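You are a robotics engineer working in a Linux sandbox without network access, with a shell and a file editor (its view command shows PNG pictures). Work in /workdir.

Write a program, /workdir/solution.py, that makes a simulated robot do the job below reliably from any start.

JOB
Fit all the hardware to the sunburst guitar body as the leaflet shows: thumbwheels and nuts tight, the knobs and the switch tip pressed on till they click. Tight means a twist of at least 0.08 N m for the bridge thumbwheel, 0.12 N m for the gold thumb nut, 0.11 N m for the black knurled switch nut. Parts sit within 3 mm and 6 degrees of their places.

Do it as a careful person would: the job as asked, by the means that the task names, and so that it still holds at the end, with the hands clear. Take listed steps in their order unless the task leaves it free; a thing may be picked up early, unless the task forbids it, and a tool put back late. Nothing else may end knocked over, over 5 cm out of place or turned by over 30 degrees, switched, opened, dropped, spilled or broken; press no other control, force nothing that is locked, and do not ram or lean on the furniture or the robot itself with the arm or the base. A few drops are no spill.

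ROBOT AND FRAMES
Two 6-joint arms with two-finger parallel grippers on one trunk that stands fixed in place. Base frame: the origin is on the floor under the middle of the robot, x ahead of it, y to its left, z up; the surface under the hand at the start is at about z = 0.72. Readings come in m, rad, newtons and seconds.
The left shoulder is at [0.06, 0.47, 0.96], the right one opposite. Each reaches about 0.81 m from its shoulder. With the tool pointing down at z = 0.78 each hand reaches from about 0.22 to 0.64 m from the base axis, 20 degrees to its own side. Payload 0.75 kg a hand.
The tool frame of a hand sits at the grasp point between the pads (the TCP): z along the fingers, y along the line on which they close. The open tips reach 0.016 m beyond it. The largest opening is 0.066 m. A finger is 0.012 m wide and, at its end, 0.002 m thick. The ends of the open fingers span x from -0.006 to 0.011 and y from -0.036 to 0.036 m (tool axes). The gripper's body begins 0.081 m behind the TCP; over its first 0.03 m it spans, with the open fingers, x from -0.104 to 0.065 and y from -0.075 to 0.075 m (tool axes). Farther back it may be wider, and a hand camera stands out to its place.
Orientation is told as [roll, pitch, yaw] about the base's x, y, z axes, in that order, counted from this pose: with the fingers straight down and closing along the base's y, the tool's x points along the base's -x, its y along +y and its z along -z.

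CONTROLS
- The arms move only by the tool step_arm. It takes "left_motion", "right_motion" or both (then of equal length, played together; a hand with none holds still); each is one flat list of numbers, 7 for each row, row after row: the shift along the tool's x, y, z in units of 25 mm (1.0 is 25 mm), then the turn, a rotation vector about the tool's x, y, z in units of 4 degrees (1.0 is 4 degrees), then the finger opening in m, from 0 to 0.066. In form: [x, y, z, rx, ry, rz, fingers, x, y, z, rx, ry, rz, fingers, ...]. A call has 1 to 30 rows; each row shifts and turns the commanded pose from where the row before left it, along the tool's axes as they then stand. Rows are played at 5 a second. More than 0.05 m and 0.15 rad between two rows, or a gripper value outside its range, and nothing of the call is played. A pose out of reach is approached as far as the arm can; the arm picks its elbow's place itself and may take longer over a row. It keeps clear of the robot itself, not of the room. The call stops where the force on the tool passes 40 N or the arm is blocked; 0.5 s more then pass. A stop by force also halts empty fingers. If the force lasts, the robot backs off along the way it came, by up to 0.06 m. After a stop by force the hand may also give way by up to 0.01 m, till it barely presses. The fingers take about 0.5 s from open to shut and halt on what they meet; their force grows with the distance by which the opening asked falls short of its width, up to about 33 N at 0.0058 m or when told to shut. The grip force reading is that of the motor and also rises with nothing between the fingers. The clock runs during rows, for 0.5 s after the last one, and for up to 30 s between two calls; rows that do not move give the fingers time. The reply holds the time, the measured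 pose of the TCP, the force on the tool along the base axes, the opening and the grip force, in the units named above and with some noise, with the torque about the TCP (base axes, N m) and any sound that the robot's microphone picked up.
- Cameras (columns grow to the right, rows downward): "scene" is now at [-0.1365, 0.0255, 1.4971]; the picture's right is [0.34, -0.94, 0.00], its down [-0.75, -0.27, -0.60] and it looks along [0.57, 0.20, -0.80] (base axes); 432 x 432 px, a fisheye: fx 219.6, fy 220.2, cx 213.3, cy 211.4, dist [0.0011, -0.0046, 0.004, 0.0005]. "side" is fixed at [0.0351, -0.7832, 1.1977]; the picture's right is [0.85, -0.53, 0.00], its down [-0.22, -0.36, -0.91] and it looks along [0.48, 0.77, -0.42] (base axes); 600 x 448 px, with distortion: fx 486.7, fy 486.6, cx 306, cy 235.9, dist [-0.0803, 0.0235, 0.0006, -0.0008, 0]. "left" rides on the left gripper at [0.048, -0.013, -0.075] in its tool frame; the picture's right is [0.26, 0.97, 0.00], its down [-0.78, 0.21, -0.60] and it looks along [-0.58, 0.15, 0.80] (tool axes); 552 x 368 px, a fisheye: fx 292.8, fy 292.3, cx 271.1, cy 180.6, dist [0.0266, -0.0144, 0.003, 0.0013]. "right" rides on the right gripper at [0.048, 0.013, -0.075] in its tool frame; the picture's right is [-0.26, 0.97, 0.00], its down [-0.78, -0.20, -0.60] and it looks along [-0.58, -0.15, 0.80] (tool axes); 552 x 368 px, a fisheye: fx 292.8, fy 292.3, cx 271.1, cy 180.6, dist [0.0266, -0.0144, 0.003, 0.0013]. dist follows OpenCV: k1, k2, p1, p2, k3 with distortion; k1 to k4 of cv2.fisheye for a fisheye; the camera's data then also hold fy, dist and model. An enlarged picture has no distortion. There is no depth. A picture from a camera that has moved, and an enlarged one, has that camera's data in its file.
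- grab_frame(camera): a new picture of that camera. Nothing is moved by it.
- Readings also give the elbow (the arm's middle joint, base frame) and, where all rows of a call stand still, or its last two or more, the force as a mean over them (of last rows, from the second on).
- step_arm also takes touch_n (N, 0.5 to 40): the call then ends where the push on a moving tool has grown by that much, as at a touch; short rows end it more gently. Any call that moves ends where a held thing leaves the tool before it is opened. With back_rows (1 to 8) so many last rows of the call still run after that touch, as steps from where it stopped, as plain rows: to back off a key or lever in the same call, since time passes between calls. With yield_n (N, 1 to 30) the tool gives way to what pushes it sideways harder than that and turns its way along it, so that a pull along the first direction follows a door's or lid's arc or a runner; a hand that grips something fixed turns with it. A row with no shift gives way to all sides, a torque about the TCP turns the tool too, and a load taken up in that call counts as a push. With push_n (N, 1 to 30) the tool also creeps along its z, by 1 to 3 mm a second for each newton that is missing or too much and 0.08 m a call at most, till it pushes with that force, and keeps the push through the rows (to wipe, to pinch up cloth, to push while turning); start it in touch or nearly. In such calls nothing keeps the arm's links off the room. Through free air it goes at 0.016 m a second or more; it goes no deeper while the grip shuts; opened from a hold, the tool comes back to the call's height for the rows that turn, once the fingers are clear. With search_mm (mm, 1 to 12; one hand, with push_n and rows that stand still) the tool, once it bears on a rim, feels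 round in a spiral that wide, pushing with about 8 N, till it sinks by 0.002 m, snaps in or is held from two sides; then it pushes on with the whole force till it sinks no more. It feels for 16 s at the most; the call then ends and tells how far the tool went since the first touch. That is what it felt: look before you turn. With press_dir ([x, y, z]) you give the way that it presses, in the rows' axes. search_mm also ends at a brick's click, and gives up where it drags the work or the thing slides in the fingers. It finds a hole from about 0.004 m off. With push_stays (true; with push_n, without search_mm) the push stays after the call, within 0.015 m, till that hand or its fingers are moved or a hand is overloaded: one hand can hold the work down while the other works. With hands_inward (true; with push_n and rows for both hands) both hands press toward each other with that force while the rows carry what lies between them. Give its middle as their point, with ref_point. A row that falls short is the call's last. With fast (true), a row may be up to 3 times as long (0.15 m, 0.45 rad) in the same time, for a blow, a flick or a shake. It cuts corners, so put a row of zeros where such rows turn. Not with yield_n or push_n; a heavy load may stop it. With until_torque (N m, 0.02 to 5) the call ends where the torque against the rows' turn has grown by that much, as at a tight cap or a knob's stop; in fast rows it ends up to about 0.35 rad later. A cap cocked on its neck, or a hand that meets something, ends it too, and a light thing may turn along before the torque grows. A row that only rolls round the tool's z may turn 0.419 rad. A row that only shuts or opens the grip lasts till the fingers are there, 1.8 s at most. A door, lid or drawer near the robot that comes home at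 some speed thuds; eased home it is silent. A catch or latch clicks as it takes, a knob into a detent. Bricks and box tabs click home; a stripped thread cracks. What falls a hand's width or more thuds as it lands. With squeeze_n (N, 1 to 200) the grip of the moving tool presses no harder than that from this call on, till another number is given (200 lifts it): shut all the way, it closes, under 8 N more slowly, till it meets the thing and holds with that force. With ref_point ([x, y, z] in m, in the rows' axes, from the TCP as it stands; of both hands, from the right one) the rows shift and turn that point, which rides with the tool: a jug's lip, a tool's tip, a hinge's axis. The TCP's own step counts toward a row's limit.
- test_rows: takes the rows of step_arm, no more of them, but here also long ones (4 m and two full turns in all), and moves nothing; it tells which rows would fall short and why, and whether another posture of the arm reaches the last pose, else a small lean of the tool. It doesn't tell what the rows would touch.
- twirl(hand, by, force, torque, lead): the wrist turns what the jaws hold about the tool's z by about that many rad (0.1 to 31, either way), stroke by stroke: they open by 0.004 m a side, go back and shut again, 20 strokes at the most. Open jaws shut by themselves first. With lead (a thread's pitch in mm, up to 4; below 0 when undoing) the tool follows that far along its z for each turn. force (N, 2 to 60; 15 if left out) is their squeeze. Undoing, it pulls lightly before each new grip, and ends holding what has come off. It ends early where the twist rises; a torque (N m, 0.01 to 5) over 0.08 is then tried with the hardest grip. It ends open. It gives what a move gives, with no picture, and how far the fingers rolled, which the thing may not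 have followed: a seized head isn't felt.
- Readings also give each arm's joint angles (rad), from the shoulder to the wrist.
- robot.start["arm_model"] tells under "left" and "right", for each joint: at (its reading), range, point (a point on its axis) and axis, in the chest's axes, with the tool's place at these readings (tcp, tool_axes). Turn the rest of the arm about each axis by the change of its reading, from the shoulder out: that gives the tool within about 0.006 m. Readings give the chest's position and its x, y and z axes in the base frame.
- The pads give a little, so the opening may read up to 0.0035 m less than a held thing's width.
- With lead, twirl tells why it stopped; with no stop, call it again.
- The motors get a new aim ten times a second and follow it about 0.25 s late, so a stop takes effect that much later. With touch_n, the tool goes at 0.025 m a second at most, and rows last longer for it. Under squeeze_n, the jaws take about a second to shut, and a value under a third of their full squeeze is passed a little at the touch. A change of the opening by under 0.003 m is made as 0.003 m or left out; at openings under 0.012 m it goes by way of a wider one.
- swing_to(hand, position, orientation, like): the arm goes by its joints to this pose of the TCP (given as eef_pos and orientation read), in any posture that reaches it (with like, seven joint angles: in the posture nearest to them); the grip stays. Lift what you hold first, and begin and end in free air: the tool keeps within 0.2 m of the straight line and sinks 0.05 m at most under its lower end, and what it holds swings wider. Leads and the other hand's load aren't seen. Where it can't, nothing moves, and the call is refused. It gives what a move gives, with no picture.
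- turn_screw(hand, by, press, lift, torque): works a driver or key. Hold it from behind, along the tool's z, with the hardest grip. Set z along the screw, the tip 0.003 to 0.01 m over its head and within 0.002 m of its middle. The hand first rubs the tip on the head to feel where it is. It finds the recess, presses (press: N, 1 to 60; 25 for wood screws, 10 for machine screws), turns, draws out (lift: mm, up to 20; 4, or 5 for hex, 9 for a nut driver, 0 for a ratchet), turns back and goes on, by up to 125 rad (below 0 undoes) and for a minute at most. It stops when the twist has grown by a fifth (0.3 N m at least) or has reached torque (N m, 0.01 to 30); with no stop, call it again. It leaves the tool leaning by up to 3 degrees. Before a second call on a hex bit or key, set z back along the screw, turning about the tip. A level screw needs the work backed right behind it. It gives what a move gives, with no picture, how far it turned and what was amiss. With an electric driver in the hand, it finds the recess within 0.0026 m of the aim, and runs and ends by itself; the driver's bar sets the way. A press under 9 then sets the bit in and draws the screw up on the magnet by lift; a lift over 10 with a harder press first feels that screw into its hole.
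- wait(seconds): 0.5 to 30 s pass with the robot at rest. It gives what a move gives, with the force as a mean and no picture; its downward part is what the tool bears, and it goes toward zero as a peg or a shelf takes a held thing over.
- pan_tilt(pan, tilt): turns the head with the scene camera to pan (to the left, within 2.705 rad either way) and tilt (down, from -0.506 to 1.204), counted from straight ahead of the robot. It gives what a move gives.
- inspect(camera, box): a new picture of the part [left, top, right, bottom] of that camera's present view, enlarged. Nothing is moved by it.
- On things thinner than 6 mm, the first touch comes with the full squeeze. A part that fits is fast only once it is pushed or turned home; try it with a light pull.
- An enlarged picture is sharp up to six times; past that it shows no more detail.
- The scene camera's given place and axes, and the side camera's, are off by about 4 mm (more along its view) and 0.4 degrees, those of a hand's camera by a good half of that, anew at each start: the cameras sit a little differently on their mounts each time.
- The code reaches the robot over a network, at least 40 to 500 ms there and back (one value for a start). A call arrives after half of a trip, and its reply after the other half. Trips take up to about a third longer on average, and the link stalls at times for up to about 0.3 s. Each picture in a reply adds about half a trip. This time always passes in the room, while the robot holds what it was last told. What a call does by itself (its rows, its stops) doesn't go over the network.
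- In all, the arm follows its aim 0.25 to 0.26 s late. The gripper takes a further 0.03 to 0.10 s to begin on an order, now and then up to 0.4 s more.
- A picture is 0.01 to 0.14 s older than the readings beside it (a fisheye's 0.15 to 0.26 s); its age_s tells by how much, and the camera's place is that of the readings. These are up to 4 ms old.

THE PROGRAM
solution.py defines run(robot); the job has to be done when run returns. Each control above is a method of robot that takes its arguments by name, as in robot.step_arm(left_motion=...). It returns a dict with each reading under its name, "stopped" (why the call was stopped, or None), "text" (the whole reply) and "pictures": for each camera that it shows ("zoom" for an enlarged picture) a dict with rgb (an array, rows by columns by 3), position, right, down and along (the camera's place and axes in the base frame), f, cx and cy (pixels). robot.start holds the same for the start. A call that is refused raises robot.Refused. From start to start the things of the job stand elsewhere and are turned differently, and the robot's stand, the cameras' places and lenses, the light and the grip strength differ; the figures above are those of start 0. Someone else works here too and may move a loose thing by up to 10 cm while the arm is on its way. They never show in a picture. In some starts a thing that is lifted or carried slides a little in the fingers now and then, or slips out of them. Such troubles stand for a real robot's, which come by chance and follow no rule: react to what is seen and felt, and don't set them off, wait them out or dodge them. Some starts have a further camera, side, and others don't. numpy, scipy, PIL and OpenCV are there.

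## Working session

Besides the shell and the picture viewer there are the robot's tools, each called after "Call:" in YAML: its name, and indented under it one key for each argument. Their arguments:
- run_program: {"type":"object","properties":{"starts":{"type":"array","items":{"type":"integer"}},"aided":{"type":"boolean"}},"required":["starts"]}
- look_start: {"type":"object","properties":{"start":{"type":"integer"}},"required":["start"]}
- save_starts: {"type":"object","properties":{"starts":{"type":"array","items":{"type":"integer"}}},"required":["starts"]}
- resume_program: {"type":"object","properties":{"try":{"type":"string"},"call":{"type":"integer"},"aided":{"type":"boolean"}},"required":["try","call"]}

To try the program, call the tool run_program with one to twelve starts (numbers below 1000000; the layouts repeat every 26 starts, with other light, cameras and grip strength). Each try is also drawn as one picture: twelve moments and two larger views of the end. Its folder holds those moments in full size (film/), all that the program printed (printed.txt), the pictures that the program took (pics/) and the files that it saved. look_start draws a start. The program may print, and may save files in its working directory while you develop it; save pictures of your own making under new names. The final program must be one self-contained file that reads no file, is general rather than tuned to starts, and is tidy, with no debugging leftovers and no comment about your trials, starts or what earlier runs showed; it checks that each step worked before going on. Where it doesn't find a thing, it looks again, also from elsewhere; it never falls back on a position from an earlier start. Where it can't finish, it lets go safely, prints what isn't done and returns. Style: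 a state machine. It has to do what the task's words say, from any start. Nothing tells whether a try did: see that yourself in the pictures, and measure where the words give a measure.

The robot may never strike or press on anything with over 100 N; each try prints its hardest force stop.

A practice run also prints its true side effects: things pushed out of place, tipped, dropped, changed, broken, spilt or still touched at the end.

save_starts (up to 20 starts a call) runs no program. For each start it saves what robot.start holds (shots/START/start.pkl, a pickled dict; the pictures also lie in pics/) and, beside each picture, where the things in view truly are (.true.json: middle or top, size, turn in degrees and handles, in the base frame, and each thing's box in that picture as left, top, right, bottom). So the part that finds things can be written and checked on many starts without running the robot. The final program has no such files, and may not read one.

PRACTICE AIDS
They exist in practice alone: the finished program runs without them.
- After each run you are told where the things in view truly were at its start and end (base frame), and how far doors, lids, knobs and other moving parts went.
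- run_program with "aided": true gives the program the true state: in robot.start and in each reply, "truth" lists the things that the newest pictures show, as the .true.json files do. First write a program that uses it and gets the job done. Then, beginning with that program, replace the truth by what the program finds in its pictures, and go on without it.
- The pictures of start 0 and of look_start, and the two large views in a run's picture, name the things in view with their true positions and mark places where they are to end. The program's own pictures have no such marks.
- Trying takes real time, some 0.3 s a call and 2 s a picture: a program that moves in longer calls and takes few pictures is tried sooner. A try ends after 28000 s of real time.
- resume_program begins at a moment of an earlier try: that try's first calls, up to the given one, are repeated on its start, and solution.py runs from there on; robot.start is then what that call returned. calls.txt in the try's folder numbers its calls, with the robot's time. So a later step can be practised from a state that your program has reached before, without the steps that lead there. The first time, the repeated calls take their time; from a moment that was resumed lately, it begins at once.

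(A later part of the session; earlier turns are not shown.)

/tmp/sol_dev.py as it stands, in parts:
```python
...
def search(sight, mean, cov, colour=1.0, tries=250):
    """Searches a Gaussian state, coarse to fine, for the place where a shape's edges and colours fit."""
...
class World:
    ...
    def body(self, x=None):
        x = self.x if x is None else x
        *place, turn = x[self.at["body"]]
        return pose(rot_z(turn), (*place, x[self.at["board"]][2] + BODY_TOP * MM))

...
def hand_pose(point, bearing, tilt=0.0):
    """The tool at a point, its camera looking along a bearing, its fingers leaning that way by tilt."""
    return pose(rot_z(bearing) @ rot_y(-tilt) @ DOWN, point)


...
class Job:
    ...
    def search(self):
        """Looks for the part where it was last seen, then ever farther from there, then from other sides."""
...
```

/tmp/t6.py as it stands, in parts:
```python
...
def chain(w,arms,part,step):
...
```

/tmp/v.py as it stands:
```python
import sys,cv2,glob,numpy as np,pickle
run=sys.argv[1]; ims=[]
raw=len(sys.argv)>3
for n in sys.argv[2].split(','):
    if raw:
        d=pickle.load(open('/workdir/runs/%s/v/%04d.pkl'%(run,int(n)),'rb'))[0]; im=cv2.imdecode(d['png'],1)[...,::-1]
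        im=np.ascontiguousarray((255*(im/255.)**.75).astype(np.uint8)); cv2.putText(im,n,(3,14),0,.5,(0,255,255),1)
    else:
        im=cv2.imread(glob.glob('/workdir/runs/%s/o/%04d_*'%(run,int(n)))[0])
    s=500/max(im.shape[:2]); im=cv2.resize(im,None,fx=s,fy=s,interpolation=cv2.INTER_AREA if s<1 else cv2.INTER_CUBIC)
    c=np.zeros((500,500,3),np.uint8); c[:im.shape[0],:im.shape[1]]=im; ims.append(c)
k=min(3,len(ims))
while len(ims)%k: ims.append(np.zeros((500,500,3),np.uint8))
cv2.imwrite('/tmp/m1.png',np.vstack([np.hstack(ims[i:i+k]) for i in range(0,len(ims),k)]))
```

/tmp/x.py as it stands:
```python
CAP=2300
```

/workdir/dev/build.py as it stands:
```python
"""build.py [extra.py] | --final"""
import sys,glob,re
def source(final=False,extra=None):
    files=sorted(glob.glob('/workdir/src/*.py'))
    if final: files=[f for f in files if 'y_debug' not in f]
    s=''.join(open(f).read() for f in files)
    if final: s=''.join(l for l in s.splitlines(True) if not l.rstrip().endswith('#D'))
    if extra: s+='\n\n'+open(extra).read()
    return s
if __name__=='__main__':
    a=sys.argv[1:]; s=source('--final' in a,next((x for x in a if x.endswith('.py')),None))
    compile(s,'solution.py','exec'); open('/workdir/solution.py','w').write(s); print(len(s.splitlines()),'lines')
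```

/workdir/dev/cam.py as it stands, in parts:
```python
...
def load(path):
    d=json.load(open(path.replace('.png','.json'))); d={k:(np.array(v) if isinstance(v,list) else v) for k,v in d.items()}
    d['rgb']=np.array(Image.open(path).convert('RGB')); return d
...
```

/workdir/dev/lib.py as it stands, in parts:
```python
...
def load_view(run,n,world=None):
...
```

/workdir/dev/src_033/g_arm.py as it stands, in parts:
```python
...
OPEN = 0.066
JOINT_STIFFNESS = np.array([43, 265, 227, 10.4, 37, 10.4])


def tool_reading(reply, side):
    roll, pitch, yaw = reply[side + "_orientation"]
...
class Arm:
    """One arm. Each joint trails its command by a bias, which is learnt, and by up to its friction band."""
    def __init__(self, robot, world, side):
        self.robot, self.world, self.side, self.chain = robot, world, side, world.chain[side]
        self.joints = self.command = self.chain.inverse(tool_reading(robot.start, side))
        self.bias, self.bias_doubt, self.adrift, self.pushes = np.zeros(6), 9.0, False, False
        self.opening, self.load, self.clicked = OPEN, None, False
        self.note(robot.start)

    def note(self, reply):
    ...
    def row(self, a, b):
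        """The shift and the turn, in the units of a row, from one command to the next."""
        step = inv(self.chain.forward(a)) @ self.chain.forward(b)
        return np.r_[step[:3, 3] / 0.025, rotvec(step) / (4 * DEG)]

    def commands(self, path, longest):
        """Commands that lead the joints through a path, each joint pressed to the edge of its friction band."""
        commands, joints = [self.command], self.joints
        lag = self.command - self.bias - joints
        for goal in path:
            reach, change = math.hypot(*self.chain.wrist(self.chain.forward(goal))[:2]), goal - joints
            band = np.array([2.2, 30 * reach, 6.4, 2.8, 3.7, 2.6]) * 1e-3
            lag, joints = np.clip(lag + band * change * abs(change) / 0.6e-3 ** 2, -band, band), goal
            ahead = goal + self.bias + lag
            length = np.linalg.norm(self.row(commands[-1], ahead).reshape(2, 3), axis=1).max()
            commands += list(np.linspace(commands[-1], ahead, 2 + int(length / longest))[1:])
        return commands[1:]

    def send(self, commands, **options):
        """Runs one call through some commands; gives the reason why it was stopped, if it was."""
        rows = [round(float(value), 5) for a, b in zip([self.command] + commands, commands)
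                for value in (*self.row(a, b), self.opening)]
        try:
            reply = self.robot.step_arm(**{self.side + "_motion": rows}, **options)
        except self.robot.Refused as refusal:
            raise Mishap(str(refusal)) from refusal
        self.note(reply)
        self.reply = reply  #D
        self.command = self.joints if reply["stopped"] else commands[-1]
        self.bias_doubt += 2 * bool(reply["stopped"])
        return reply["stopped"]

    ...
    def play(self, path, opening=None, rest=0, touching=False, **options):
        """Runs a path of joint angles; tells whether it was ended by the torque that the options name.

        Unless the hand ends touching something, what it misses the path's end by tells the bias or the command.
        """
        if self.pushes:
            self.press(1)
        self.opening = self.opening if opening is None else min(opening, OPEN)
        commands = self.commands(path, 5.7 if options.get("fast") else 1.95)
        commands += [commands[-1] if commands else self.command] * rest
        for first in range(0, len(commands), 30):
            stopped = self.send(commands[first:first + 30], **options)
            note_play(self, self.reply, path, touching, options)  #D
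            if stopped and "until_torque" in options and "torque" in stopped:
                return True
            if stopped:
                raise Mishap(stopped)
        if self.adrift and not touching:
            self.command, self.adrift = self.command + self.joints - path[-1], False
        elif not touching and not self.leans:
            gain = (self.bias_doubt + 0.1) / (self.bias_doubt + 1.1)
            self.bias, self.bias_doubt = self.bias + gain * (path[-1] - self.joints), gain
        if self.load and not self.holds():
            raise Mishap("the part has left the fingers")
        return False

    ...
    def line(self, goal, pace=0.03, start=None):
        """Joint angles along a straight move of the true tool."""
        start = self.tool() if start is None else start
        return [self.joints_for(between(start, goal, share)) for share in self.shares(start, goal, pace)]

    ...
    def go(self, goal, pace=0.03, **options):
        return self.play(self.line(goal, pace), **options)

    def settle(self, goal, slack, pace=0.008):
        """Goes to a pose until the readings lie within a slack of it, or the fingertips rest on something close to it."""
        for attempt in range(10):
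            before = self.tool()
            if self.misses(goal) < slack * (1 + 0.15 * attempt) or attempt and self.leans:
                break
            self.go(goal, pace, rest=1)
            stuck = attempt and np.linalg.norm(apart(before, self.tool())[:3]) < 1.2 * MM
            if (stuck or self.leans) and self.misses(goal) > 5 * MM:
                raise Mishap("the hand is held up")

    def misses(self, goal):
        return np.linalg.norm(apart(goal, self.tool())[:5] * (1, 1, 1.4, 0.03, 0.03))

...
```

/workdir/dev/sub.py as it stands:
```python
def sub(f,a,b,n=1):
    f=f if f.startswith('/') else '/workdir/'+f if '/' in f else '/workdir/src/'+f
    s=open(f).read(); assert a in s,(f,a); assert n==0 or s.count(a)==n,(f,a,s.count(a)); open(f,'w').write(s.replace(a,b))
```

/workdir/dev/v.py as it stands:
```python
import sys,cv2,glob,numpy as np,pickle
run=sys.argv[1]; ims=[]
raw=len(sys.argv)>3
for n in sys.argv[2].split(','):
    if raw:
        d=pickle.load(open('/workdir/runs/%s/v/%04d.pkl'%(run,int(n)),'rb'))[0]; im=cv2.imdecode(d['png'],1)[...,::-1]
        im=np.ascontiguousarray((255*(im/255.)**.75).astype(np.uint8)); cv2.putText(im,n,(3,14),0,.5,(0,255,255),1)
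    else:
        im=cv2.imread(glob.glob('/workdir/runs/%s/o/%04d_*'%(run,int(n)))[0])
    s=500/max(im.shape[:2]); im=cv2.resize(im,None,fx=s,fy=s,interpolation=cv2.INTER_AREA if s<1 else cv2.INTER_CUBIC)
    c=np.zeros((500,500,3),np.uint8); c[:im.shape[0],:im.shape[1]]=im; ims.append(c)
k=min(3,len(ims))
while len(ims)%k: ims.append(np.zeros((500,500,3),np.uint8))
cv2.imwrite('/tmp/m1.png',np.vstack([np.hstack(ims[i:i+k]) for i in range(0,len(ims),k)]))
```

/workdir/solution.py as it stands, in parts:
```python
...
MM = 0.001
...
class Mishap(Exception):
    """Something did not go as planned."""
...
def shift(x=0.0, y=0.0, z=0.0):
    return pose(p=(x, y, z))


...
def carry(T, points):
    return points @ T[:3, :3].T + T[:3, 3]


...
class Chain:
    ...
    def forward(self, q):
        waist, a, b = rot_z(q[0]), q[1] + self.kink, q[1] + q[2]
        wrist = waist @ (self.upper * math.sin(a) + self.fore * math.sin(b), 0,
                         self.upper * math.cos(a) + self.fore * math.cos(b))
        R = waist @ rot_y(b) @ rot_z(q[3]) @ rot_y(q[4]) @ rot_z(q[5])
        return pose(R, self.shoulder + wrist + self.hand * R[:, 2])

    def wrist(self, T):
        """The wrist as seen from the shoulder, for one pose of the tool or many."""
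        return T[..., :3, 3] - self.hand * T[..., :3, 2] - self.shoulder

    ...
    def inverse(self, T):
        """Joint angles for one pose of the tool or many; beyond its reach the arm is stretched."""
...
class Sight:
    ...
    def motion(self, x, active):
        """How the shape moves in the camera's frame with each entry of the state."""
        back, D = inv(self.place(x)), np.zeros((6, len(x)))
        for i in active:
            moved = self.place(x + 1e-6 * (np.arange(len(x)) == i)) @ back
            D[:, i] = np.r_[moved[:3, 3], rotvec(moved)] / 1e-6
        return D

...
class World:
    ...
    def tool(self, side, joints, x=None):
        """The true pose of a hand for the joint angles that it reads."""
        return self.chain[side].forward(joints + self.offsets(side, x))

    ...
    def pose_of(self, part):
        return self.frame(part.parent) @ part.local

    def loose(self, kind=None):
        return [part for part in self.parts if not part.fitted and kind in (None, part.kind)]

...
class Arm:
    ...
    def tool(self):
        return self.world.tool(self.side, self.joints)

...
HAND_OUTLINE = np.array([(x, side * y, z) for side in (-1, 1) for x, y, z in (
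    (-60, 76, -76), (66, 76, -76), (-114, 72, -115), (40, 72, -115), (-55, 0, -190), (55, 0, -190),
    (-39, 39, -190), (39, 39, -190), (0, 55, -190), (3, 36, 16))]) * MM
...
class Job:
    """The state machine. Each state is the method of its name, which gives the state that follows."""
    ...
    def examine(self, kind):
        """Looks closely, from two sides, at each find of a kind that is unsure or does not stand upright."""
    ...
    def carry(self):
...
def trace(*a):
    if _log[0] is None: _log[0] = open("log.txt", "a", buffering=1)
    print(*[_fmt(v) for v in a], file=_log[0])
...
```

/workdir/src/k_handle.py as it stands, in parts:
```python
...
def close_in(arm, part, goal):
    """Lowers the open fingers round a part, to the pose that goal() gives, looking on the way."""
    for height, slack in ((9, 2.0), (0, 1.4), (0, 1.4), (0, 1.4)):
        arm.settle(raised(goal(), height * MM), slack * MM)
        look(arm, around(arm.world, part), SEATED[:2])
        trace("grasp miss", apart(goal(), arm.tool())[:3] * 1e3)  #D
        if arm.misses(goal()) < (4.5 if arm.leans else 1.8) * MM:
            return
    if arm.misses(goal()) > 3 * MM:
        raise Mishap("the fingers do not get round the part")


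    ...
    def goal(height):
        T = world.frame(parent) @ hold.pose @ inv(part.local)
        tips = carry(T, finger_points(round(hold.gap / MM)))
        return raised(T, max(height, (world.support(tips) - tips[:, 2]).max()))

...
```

```bash
cd /workdir; grep -B12 -A8 "test_rows" runs/017_start0/solution.py | cut -c1-220 | head -50; grep -h -i "row" runs/017_start0/printed.txt | head -5 | cut -c1-500;  grep -h -i "test\|would" runs/017_start0/log.txt | head -5 | cut -c1-500; cat > /tmp/r3.py <<'E'
exec(open('/workdir/dev/lib.py').read())
np.set_printoptions(precision=3)
for n in (55,57):
    v,w=load_view('034_start181',n); c=w.chain['right']; read=c.forward(v.joints); T=w.tool('right',v.joints)
    print('true',T[:3,3],'read',read[:3,3],'z',read[:3,2],'x',read[:3,0],'joints',v.joints,'wrist',c.wrist(read)+c.shoulder); P=carry(read,HAND_OUTLINE); print(P[np.argsort(P[:,0])[:6]])
E
python3 /tmp/r3.py; python3 dev/v.py 034_start181 55,56,57 raw; ls runs/034_start181 runs/034_start181/film | head -30
```

```text
        for x in (.11,-.02,-.15):
            p=carry(world.board(),np.array([x,own*.36,0]))
            a.play(a.sweep(viewpoint2(a,p,.34)),rest=1)
            world.take_in(a.picture())
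            v=a.picture(zoom_box(world,s,a.tool()@world.lens(s),[p],220)); trace('TAG',v.number,'tile',p*1e3); world.take_in(v)
        if n in (2,7) :
            a.play(a.sweep(hand_pose((.42,own*.35,.9),0)),rest=1); rng=np.random.default_rng(n+own); out=[]
            for k in range(120):
                y=own*rng.uniform(.1,.6); z=rng.choice([.735,.75,.78,.85]); b=rng.uniform(-math.pi,math.pi)*.85; t=rng.choice([0,0,15,30,-15,-30])*DEG; gap=float(rng.choice([.02,.05]))
                A=hand_pose((.38,y,z),b,t); B=shift(-.28)@A; cmd=a.chain.forward(a.aim+a.lag); rows=[]
                for P in (A,B):
                    st=inv(cmd)@P; cmd=P; rows+=[*(st[:3,3]/.025),*(rotvec(st)/(4*DEG)),gap]
                try: r=robot.test_rows(**{s+'_motion':[float(q) for q in rows]})['text']
                except robot.Refused as e: r='REFUSED '+str(e)
                out.append((s,y,z,b,t,gap,r))
            pickle.dump(out,open(s+'.pkl','wb'))
        travel(a,park_pose(a))
    for own in (1,-1):
        p=carry(world.board(),np.array([-.03,own*.36,0])); world.take_in(head.turn_to(p))
        v=head.picture(p+np.array([(i*.19,j*.13,0) for i in (-1,1) for j in (-1,1)])); trace('TAG',v.number,'head',p*1e3); world.take_in(v)
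true [ 0.197 -0.198  0.836] read [ 0.194 -0.197  0.842] z [-0.574 -0.012 -0.819] x [-0.818 -0.015  0.574] joints [0.837 0.36  2.006 0.456 1.257 0.568] wrist [ 0.309 -0.194  1.006]
[[ 0.182 -0.161  0.831]
 [ 0.182 -0.121  0.942]
 [ 0.183 -0.233  0.831]
 [ 0.185 -0.273  0.942]
 [ 0.226 -0.124  0.959]
 [ 0.229 -0.268  0.959]]
true [ 0.181 -0.237  0.847] read [ 0.177 -0.235  0.852] z [-0.552 -0.069 -0.831] x [-0.833  0.001  0.553] joints [0.832 0.248 2.137 0.39  1.252 0.594] wrist [ 0.287 -0.221  1.018]
[[ 0.161 -0.153  0.947]
 [ 0.164 -0.2    0.838]
 [ 0.167 -0.305  0.956]
 [ 0.167 -0.272  0.842]
 [ 0.204 -0.155  0.966]
 [ 0.21  -0.298  0.974]]
runs/034_start181:
calls.txt
film
film.png
log.txt
o
pics
printed.txt
solution.py
v

runs/034_start181/film:
00_0s.png
01_16s.png
02_43s.png
03_71s.png
04_90s.png
05_107s.png
06_163s.png
07_193s.png
08_227s.png
09_273s.png
10_328s.png
11_367s.png
```

View /workdir/runs/034_start181/film.png

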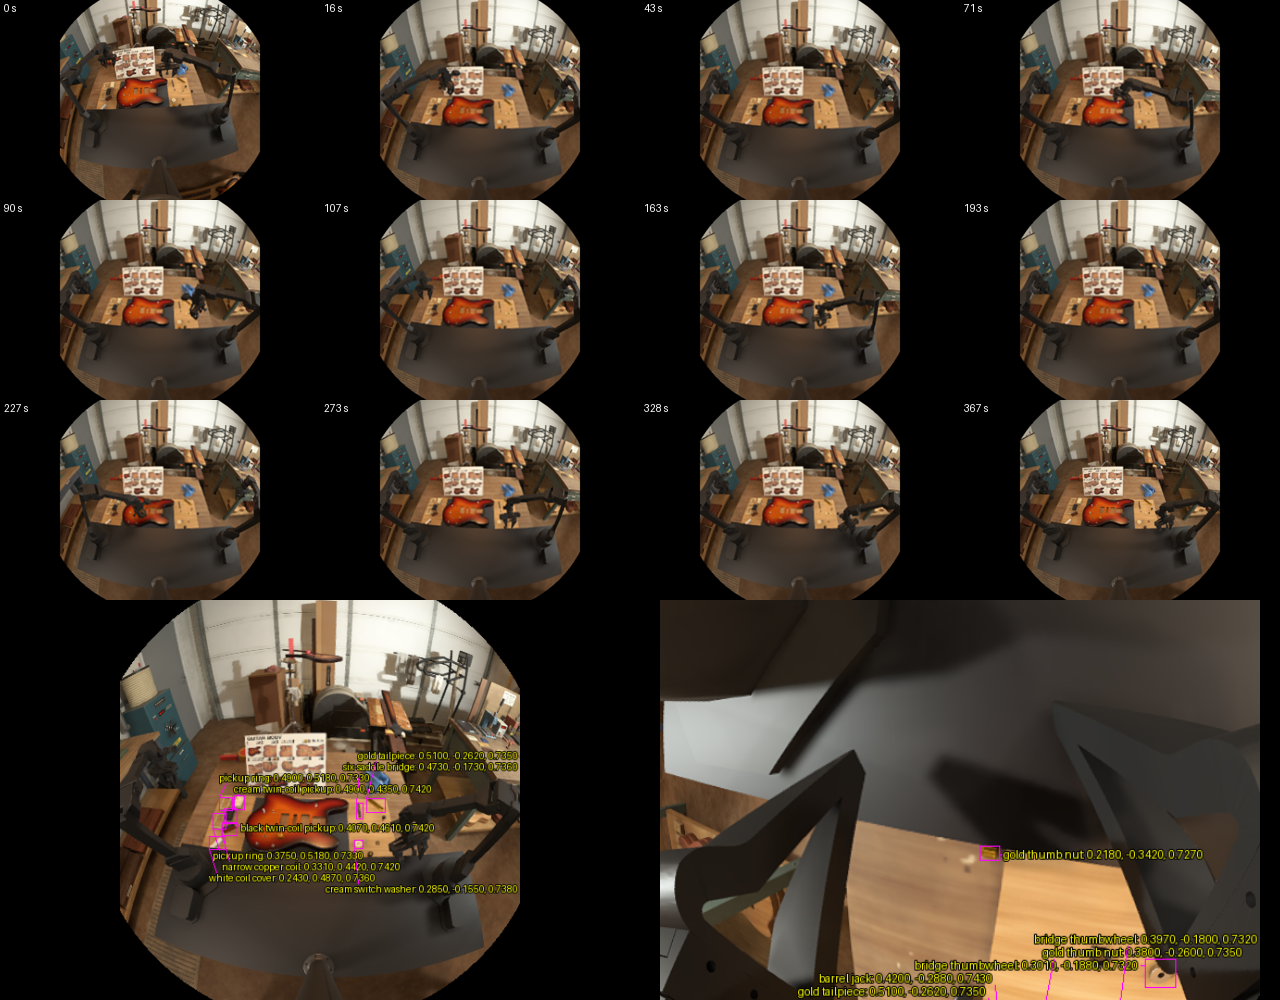

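```bash
cd /workdir; ls runs/017_start2/*.pkl runs/017_start7/*.pkl; cat > /tmp/r4.py <<'E'
exec(open('/workdir/dev/lib.py').read())
import re
D=sum((pickle.load(open(f,'rb')) for f in glob.glob('/workdir/runs/017_start[27]/*.pkl')),[])
print(len(D)); print(D[0][-1][:700]); print([d[-1][:400] for d in D if 'body' not in d[-1]][:2])
rows=[]
for s,y,z,b,t,gap,r in D:
    m=re.search(r"row 2[^;]*robot's body[^;]*; short by ([\d.]+) m",r)
    if m and 'row 1' not in r:
        x=.10+float(m.group(1)); T=hand_pose((x,y,z),b,t); P=carry(T,HAND_OUTLINE); tips=P[[9,19]]; rest=np.delete(P,[9,19],0); low=rest[rest[:,2]<.88]
        rows.append((x,abs(y),z,T[0,2],tips[:,0].min(),low[:,0].min() if len(low) else 9,rest[:,0].min(),gap))
rows=np.array(sorted(rows)); np.set_printoptions(precision=3); print(len(rows)); print(rows[(rows[:,3]<-.2)][:40])
E
python3 /tmp/r4.py
```

```text
runs/017_start2/left.pkl
runs/017_start2/right.pkl
runs/017_start7/left.pkl
runs/017_start7/right.pkl
480
right hand would fall short: row 2 (row 2: the arm would meet the robot's body; short by 0.142 m and 0.0 rad; no clear posture reaches the last pose from here)
['right hand would fall short: row 2 (row 2: joint 6 at its end (1 is at the shoulder); short by 0.258 m and 0.017 rad; no clear posture reaches the last pose from here)', 'every row is in reach']
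446
[[ 0.112  0.138  0.85  -0.489  0.094  9.     0.077  0.05 ]
 [ 0.141  0.131  0.85  -0.464  0.118  9.     0.095  0.02 ]
 [ 0.164  0.239  0.85  -0.498  0.151  9.     0.139  0.05 ]
 [ 0.174  0.175  0.85  -0.259  0.165  9.     0.127  0.02 ]
 [ 0.182  0.18   0.75  -0.498  0.168  0.156  0.156  0.02 ]
 [ 0.184  0.391  0.85  -0.259  0.176  9.     0.139  0.02 ]
 [ 0.186  0.462  0.85  -0.488  0.168  9.     0.151  0.02 ]
 [ 0.186  0.562  0.85  -0.254  0.172  9.     0.128  0.02 ]
 [ 0.19   0.268  0.85  -0.238  0.169  9.     0.12   0.02 ]
 [ 0.19   0.292  0.85  -0.438  0.163  9.     0.137  0.05 ]
 [ 0.19   0.563  0.735 -0.498  0.177  0.165  0.165  0.02 ]
 [ 0.192  0.143  0.78  -0.497  0.178  0.165  0.165  0.02 ]
 [ 0.192  0.279  0.75  -0.483  0.172  0.154  0.154  0.05 ]
 [ 0.192  0.524  0.85  -0.481  0.172  9.     0.153  0.05 ]
 [ 0.193  0.322  0.735 -0.47   0.171  0.149  0.149  0.02 ]
 [ 0.193  0.365  0.78  -0.495  0.178  0.164  0.164  0.05 ]
 [ 0.193  0.415  0.85  -0.247  0.176  9.     0.128  0.05 ]
 [ 0.195  0.302  0.78  -0.494  0.179  0.164  0.164  0.05 ]
 [ 0.196  0.579  0.85  -0.234  0.174  9.     0.123  0.02 ]
 [ 0.198  0.506  0.85  -0.216  0.177  9.     0.091  0.02 ]
 [ 0.199  0.574  0.85  -0.214  0.178  9.     0.092  0.02 ]
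 [ 0.202  0.361  0.85  -0.261  0.168  9.     0.119  0.05 ]
 [ 0.202  0.409  0.78  -0.461  0.178  0.155  0.155  0.02 ]
 [ 0.203  0.159  0.78  -0.249  0.186  0.14   0.14   0.02 ]
 [ 0.203  0.362  0.78  -0.248  0.186  0.139  0.139  0.02 ]
 [ 0.204  0.423  0.85  -0.347  0.171  9.     0.136  0.05 ]
 [ 0.204  0.539  0.85  -0.263  0.171  9.     0.121  0.05 ]
 [ 0.205  0.139  0.78  -0.443  0.179  0.153  0.153  0.05 ]
 [ 0.205  0.191  0.735 -0.423  0.177  0.148  0.148  0.02 ]
 [ 0.205  0.279  0.735 -0.425  0.177  0.149  0.149  0.05 ]
 [ 0.205  0.565  0.75  -0.413  0.176  0.146  0.146  0.05 ]
 [ 0.206  0.187  0.75  -0.258  0.196  0.156  0.156  0.02 ]
 [ 0.206  0.536  0.75  -0.249  0.189  0.143  0.143  0.05 ]
 [ 0.208  0.213  0.75  -0.404  0.182  0.152  0.132  0.02 ]
 [ 0.209  0.174  0.78  -0.239  0.189  0.139  0.139  0.05 ]
 [ 0.209  0.193  0.75  -0.241  0.189  0.14   0.14   0.05 ]
 [ 0.21   0.266  0.75  -0.258  0.2    0.16   0.16   0.02 ]
 [ 0.211  0.32   0.75  -0.38   0.18   0.147  0.147  0.02 ]
 [ 0.211  0.469  0.85  -0.203  0.174  9.     0.134  0.02 ]
 [ 0.211  0.573  0.75  -0.238  0.19   0.14   0.14   0.02 ]]
```

```bash
cd /workdir; cp -r src dev/src_034; cat > /tmp/e2.py <<'E'
exec(open('/workdir/dev/sub.py').read())
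sub('g_arm.py','''JOINT_STIFFNESS = np.array([43, 265, 227, 10.4, 37, 10.4])
''','''JOINT_STIFFNESS = np.array([43, 265, 227, 10.4, 37, 10.4])
FINGERTIPS = np.array([(3, -36, 16), (3, 36, 16)]) * MM
FENCES = np.r_[0, 170:202:2] * MM
''')
sub('g_arm.py','''        self.opening, self.load, self.clicked = OPEN, None, False
''','''        self.opening, self.load, self.clicked = OPEN, None, False
        self.held_back, self.fell_short = np.zeros(6), False
''')
sub('g_arm.py','2 + int(length / longest))[1:])','2 + 2 * int(length / longest))[1:])')
sub('g_arm.py','''    def send(self, commands, **options):
        """Runs one call through some commands; gives the reason why it was stopped, if it was."""
        rows = [round(float(value), 5) for a, b in zip([self.command] + commands, commands)
                for value in (*self.row(a, b), self.opening)]
        try:
            reply = self.robot.step_arm(**{self.side + "_motion": rows}, **options)
        except self.robot.Refused as refusal:
            raise Mishap(str(refusal)) from refusal
        self.note(reply)
''','''    def motion(self, commands):
        return {self.side + "_motion": [round(float(value), 5) for a, b in zip([self.command] + commands, commands)
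                                        for value in (*self.row(a, b), self.opening)]}

    def fenced(self, commands):
        """The commands, with the fingertips held as far out from the robot's own stand as it takes to run them."""
        poses = [self.chain.forward(command) for command in commands]
        nearest = [carry(T, FINGERTIPS)[:, 0].min() for T in poses]
        for fence in FENCES if min(nearest) < FENCES[-1] else ():
            moved = [self.chain.inverse(shift(fence - x) @ T) if x < fence else command
                     for command, T, x in zip(commands, poses, nearest)]
            if "robot's body" not in self.robot.test_rows(**self.motion(moved))["text"]:
                trace("FENCE", fence * 1e3, "nearest", min(nearest) * 1e3)  #D
                return moved
        return commands

    def send(self, wanted, **options):
        """Runs one call through some commands; gives the reason why it was stopped, if it was."""
        try:
            commands = self.fenced(wanted)
            reply = self.robot.step_arm(**self.motion(commands), **options)
        except self.robot.Refused as refusal:
            raise Mishap(str(refusal)) from refusal
        self.note(reply)
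        self.held_back, self.fell_short = commands[-1] - wanted[-1], "out of reach" in reply["text"]
''')
sub('g_arm.py','''        elif not touching and not self.leans:
            gain = (self.bias_doubt + 0.1) / (self.bias_doubt + 1.1)
            self.bias, self.bias_doubt = self.bias + gain * (path[-1] - self.joints), gain
''','''        elif not (touching or self.leans or self.fell_short):
            gain = (self.bias_doubt + 0.1) / (self.bias_doubt + 1.1)
            self.bias, self.bias_doubt = self.bias + gain * (path[-1] + self.held_back - self.joints), gain
''')
sub('g_arm.py','''            if (stuck or self.leans) and self.misses(goal) > 5 * MM:
''','''            if attempt and self.held_back.any():
                break
            if (stuck or self.leans) and self.misses(goal) > 5 * MM:
''')
sub('k_handle.py','''        if arm.misses(goal()) < (4.5 if arm.leans else 1.8) * MM:
            return
    if arm.misses(goal()) > 3 * MM:
''','''        if arm.misses(goal()) < (4.5 if arm.leans else 1.8) * MM:
            return
    if arm.misses(goal()) > (7 if arm.held_back.any() else 3) * MM:
''')
E
python3 /tmp/e2.py; cat dev/build.py | head -30
cat > /tmp/near.py <<'E'
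_plan = Job.plan
def _near_plan(self):
    if self.part not in self.world.parts and self.world.loose(self.step.kind):
        self.examine(self.step.kind)
        self.part = min(self.world.loose(self.step.kind), key=lambda p: (p.parent != "body", self.world.pose_of(p)[0, 3]), default=None)
    return _plan(self)
Job.plan = _near_plan
E
cat > /tmp/mk.py <<'E'
import subprocess,sys
sh=lambda c: print(subprocess.run(c,shell=True,capture_output=True,text=True,cwd='/workdir').stdout.strip())
dev,fin,cap=eval(sys.argv[1]),eval(sys.argv[2]),int(sys.argv[3])
open('/tmp/x.py','w').write('CAP=%d\n'%cap+open('/tmp/near.py').read())
sh("dev/go.sh '%r' /tmp/x.py"%dev); D=open('/workdir/solution.py').read()
sh("python3 dev/build.py --final; python3 -m pyflakes solution.py; cp solution.py dev/final.py"); F=open('/workdir/solution.py').read()
F+='\n'+open('/tmp/near.py').read()+'''
import time, os
STEPS = [STEPS[i] for i in %r[int(os.getcwd().rsplit("start", 1)[1])]]
_t0, _send = time.time(), Arm.send
class TimeUp(BaseException): pass
def _timed(self, *a, **k):
    if time.time() - _t0 > %d: raise TimeUp()
    return _send(self, *a, **k)
Arm.send = _timed
def run(robot):
    try: Job(robot).run()
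    except TimeUp: print("time up")
'''%(fin,cap)
open('/workdir/solution.py','w').write('import os\nD=%r\nF=%r\ndef run(robot):\n    g={"__name__":"job"}\n    exec(compile(F if int(os.getcwd().rsplit("start",1)[1]) in %r else D,"job.py","exec"),g)\n    g["run"](robot)\n'%(D,F,list(fin)))
E
python3 /tmp/mk.py '{181:[12],207:[12],233:[12]}' '{259:[12],285:[12],240:[14],243:[12,16]}' 1150; cat > /tmp/r5.py <<'E'
import pickle,numpy as np
g={}; exec(open('/workdir/dev/final.py').read(),g)
class R:
    start=pickle.load(open('/workdir/shots/0/start.pkl','rb')); Refused=KeyError; n=0
    def test_rows(self,**k): self.n+=1; return {'text':"the arm would meet the robot's body" if self.n<6 else 'every row is in reach'}
    def step_arm(self,**k): print(len(k['right_motion'])//7,'rows'); return dict(self.start,stopped=None,text='')
r=R(); j=g['Job'](r); a=j.arms[1]; a.play(a.line(g['hand_pose']((.185,-.2,.75),3.1,.6))); print(r.n,a.held_back.round(4),a.fell_short)
E
python3 /tmp/r5.py
```

```text
"""build.py [extra.py] | --final"""
import sys,glob,re
def source(final=False,extra=None):
    files=sorted(glob.glob('/workdir/src/*.py'))
    if final: files=[f for f in files if 'y_debug' not in f]
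    s=''.join(open(f).read() for f in files)
    if final: s=''.join(l for l in s.splitlines(True) if not l.rstrip().endswith('#D'))
    if extra: s+='\n\n'+open(extra).read()
    return s
if __name__=='__main__':
    a=sys.argv[1:]; s=source('--final' in a,next((x for x in a if x.endswith('.py')),None))
    compile(s,'solution.py','exec'); open('/workdir/solution.py','w').write(s); print(len(s.splitlines()),'lines')
2840 lines
2705 lines
30 rows
1 rows
7 [0. 0. 0. 0. 0. 0.] False
```

```bash
cd /workdir; ls -la solution.py; tail -50 solution.py | cut -c1-200; cat /tmp/mk.py
```

```text
-rw-r--r-- 1 agent agent 286140 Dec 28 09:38 solution.py
import os
D='"""Fits the hardware to the sunburst guitar body, in the order of the leaflet."""\nimport enum\nimport functools\nimport math\n\nimport cv2\nimport numpy as np\n\ncv2.setNumThreads(1)\nMM = 0.001\n
F='"""Fits the hardware to the sunburst guitar body, in the order of the leaflet."""\nimport enum\nimport functools\nimport math\n\nimport cv2\nimport numpy as np\n\ncv2.setNumThreads(1)\nMM = 0.001\n
def run(robot):
    g={"__name__":"job"}
    exec(compile(F if int(os.getcwd().rsplit("start",1)[1]) in [259, 285, 240, 243] else D,"job.py","exec"),g)
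    g["run"](robot)
import subprocess,sys
sh=lambda c: print(subprocess.run(c,shell=True,capture_output=True,text=True,cwd='/workdir').stdout.strip())
dev,fin,cap=eval(sys.argv[1]),eval(sys.argv[2]),int(sys.argv[3])
open('/tmp/x.py','w').write('CAP=%d\n'%cap+open('/tmp/near.py').read())
sh("dev/go.sh '%r' /tmp/x.py"%dev); D=open('/workdir/solution.py').read()
sh("python3 dev/build.py --final; python3 -m pyflakes solution.py; cp solution.py dev/final.py"); F=open('/workdir/solution.py').read()
F+='\n'+open('/tmp/near.py').read()+'''
import time, os
STEPS = [STEPS[i] for i in %r[int(os.getcwd().rsplit("start", 1)[1])]]
_t0, _send = time.time(), Arm.send
class TimeUp(BaseException): pass
def _timed(self, *a, **k):
    if time.time() - _t0 > %d: raise TimeUp()
    return _send(self, *a, **k)
Arm.send = _timed
def run(robot):
    try: Job(robot).run()
    except TimeUp: print("time up")
'''%(fin,cap)
open('/workdir/solution.py','w').write('import os\nD=%r\nF=%r\ndef run(robot):\n    g={"__name__":"job"}\n    exec(compile(F if int(os.getcwd().rsplit("start",1)[1]) in %r else D,"job.py","exec"),g)\n    g["run"](robot)\n'%(D,F,list(fin)))
```

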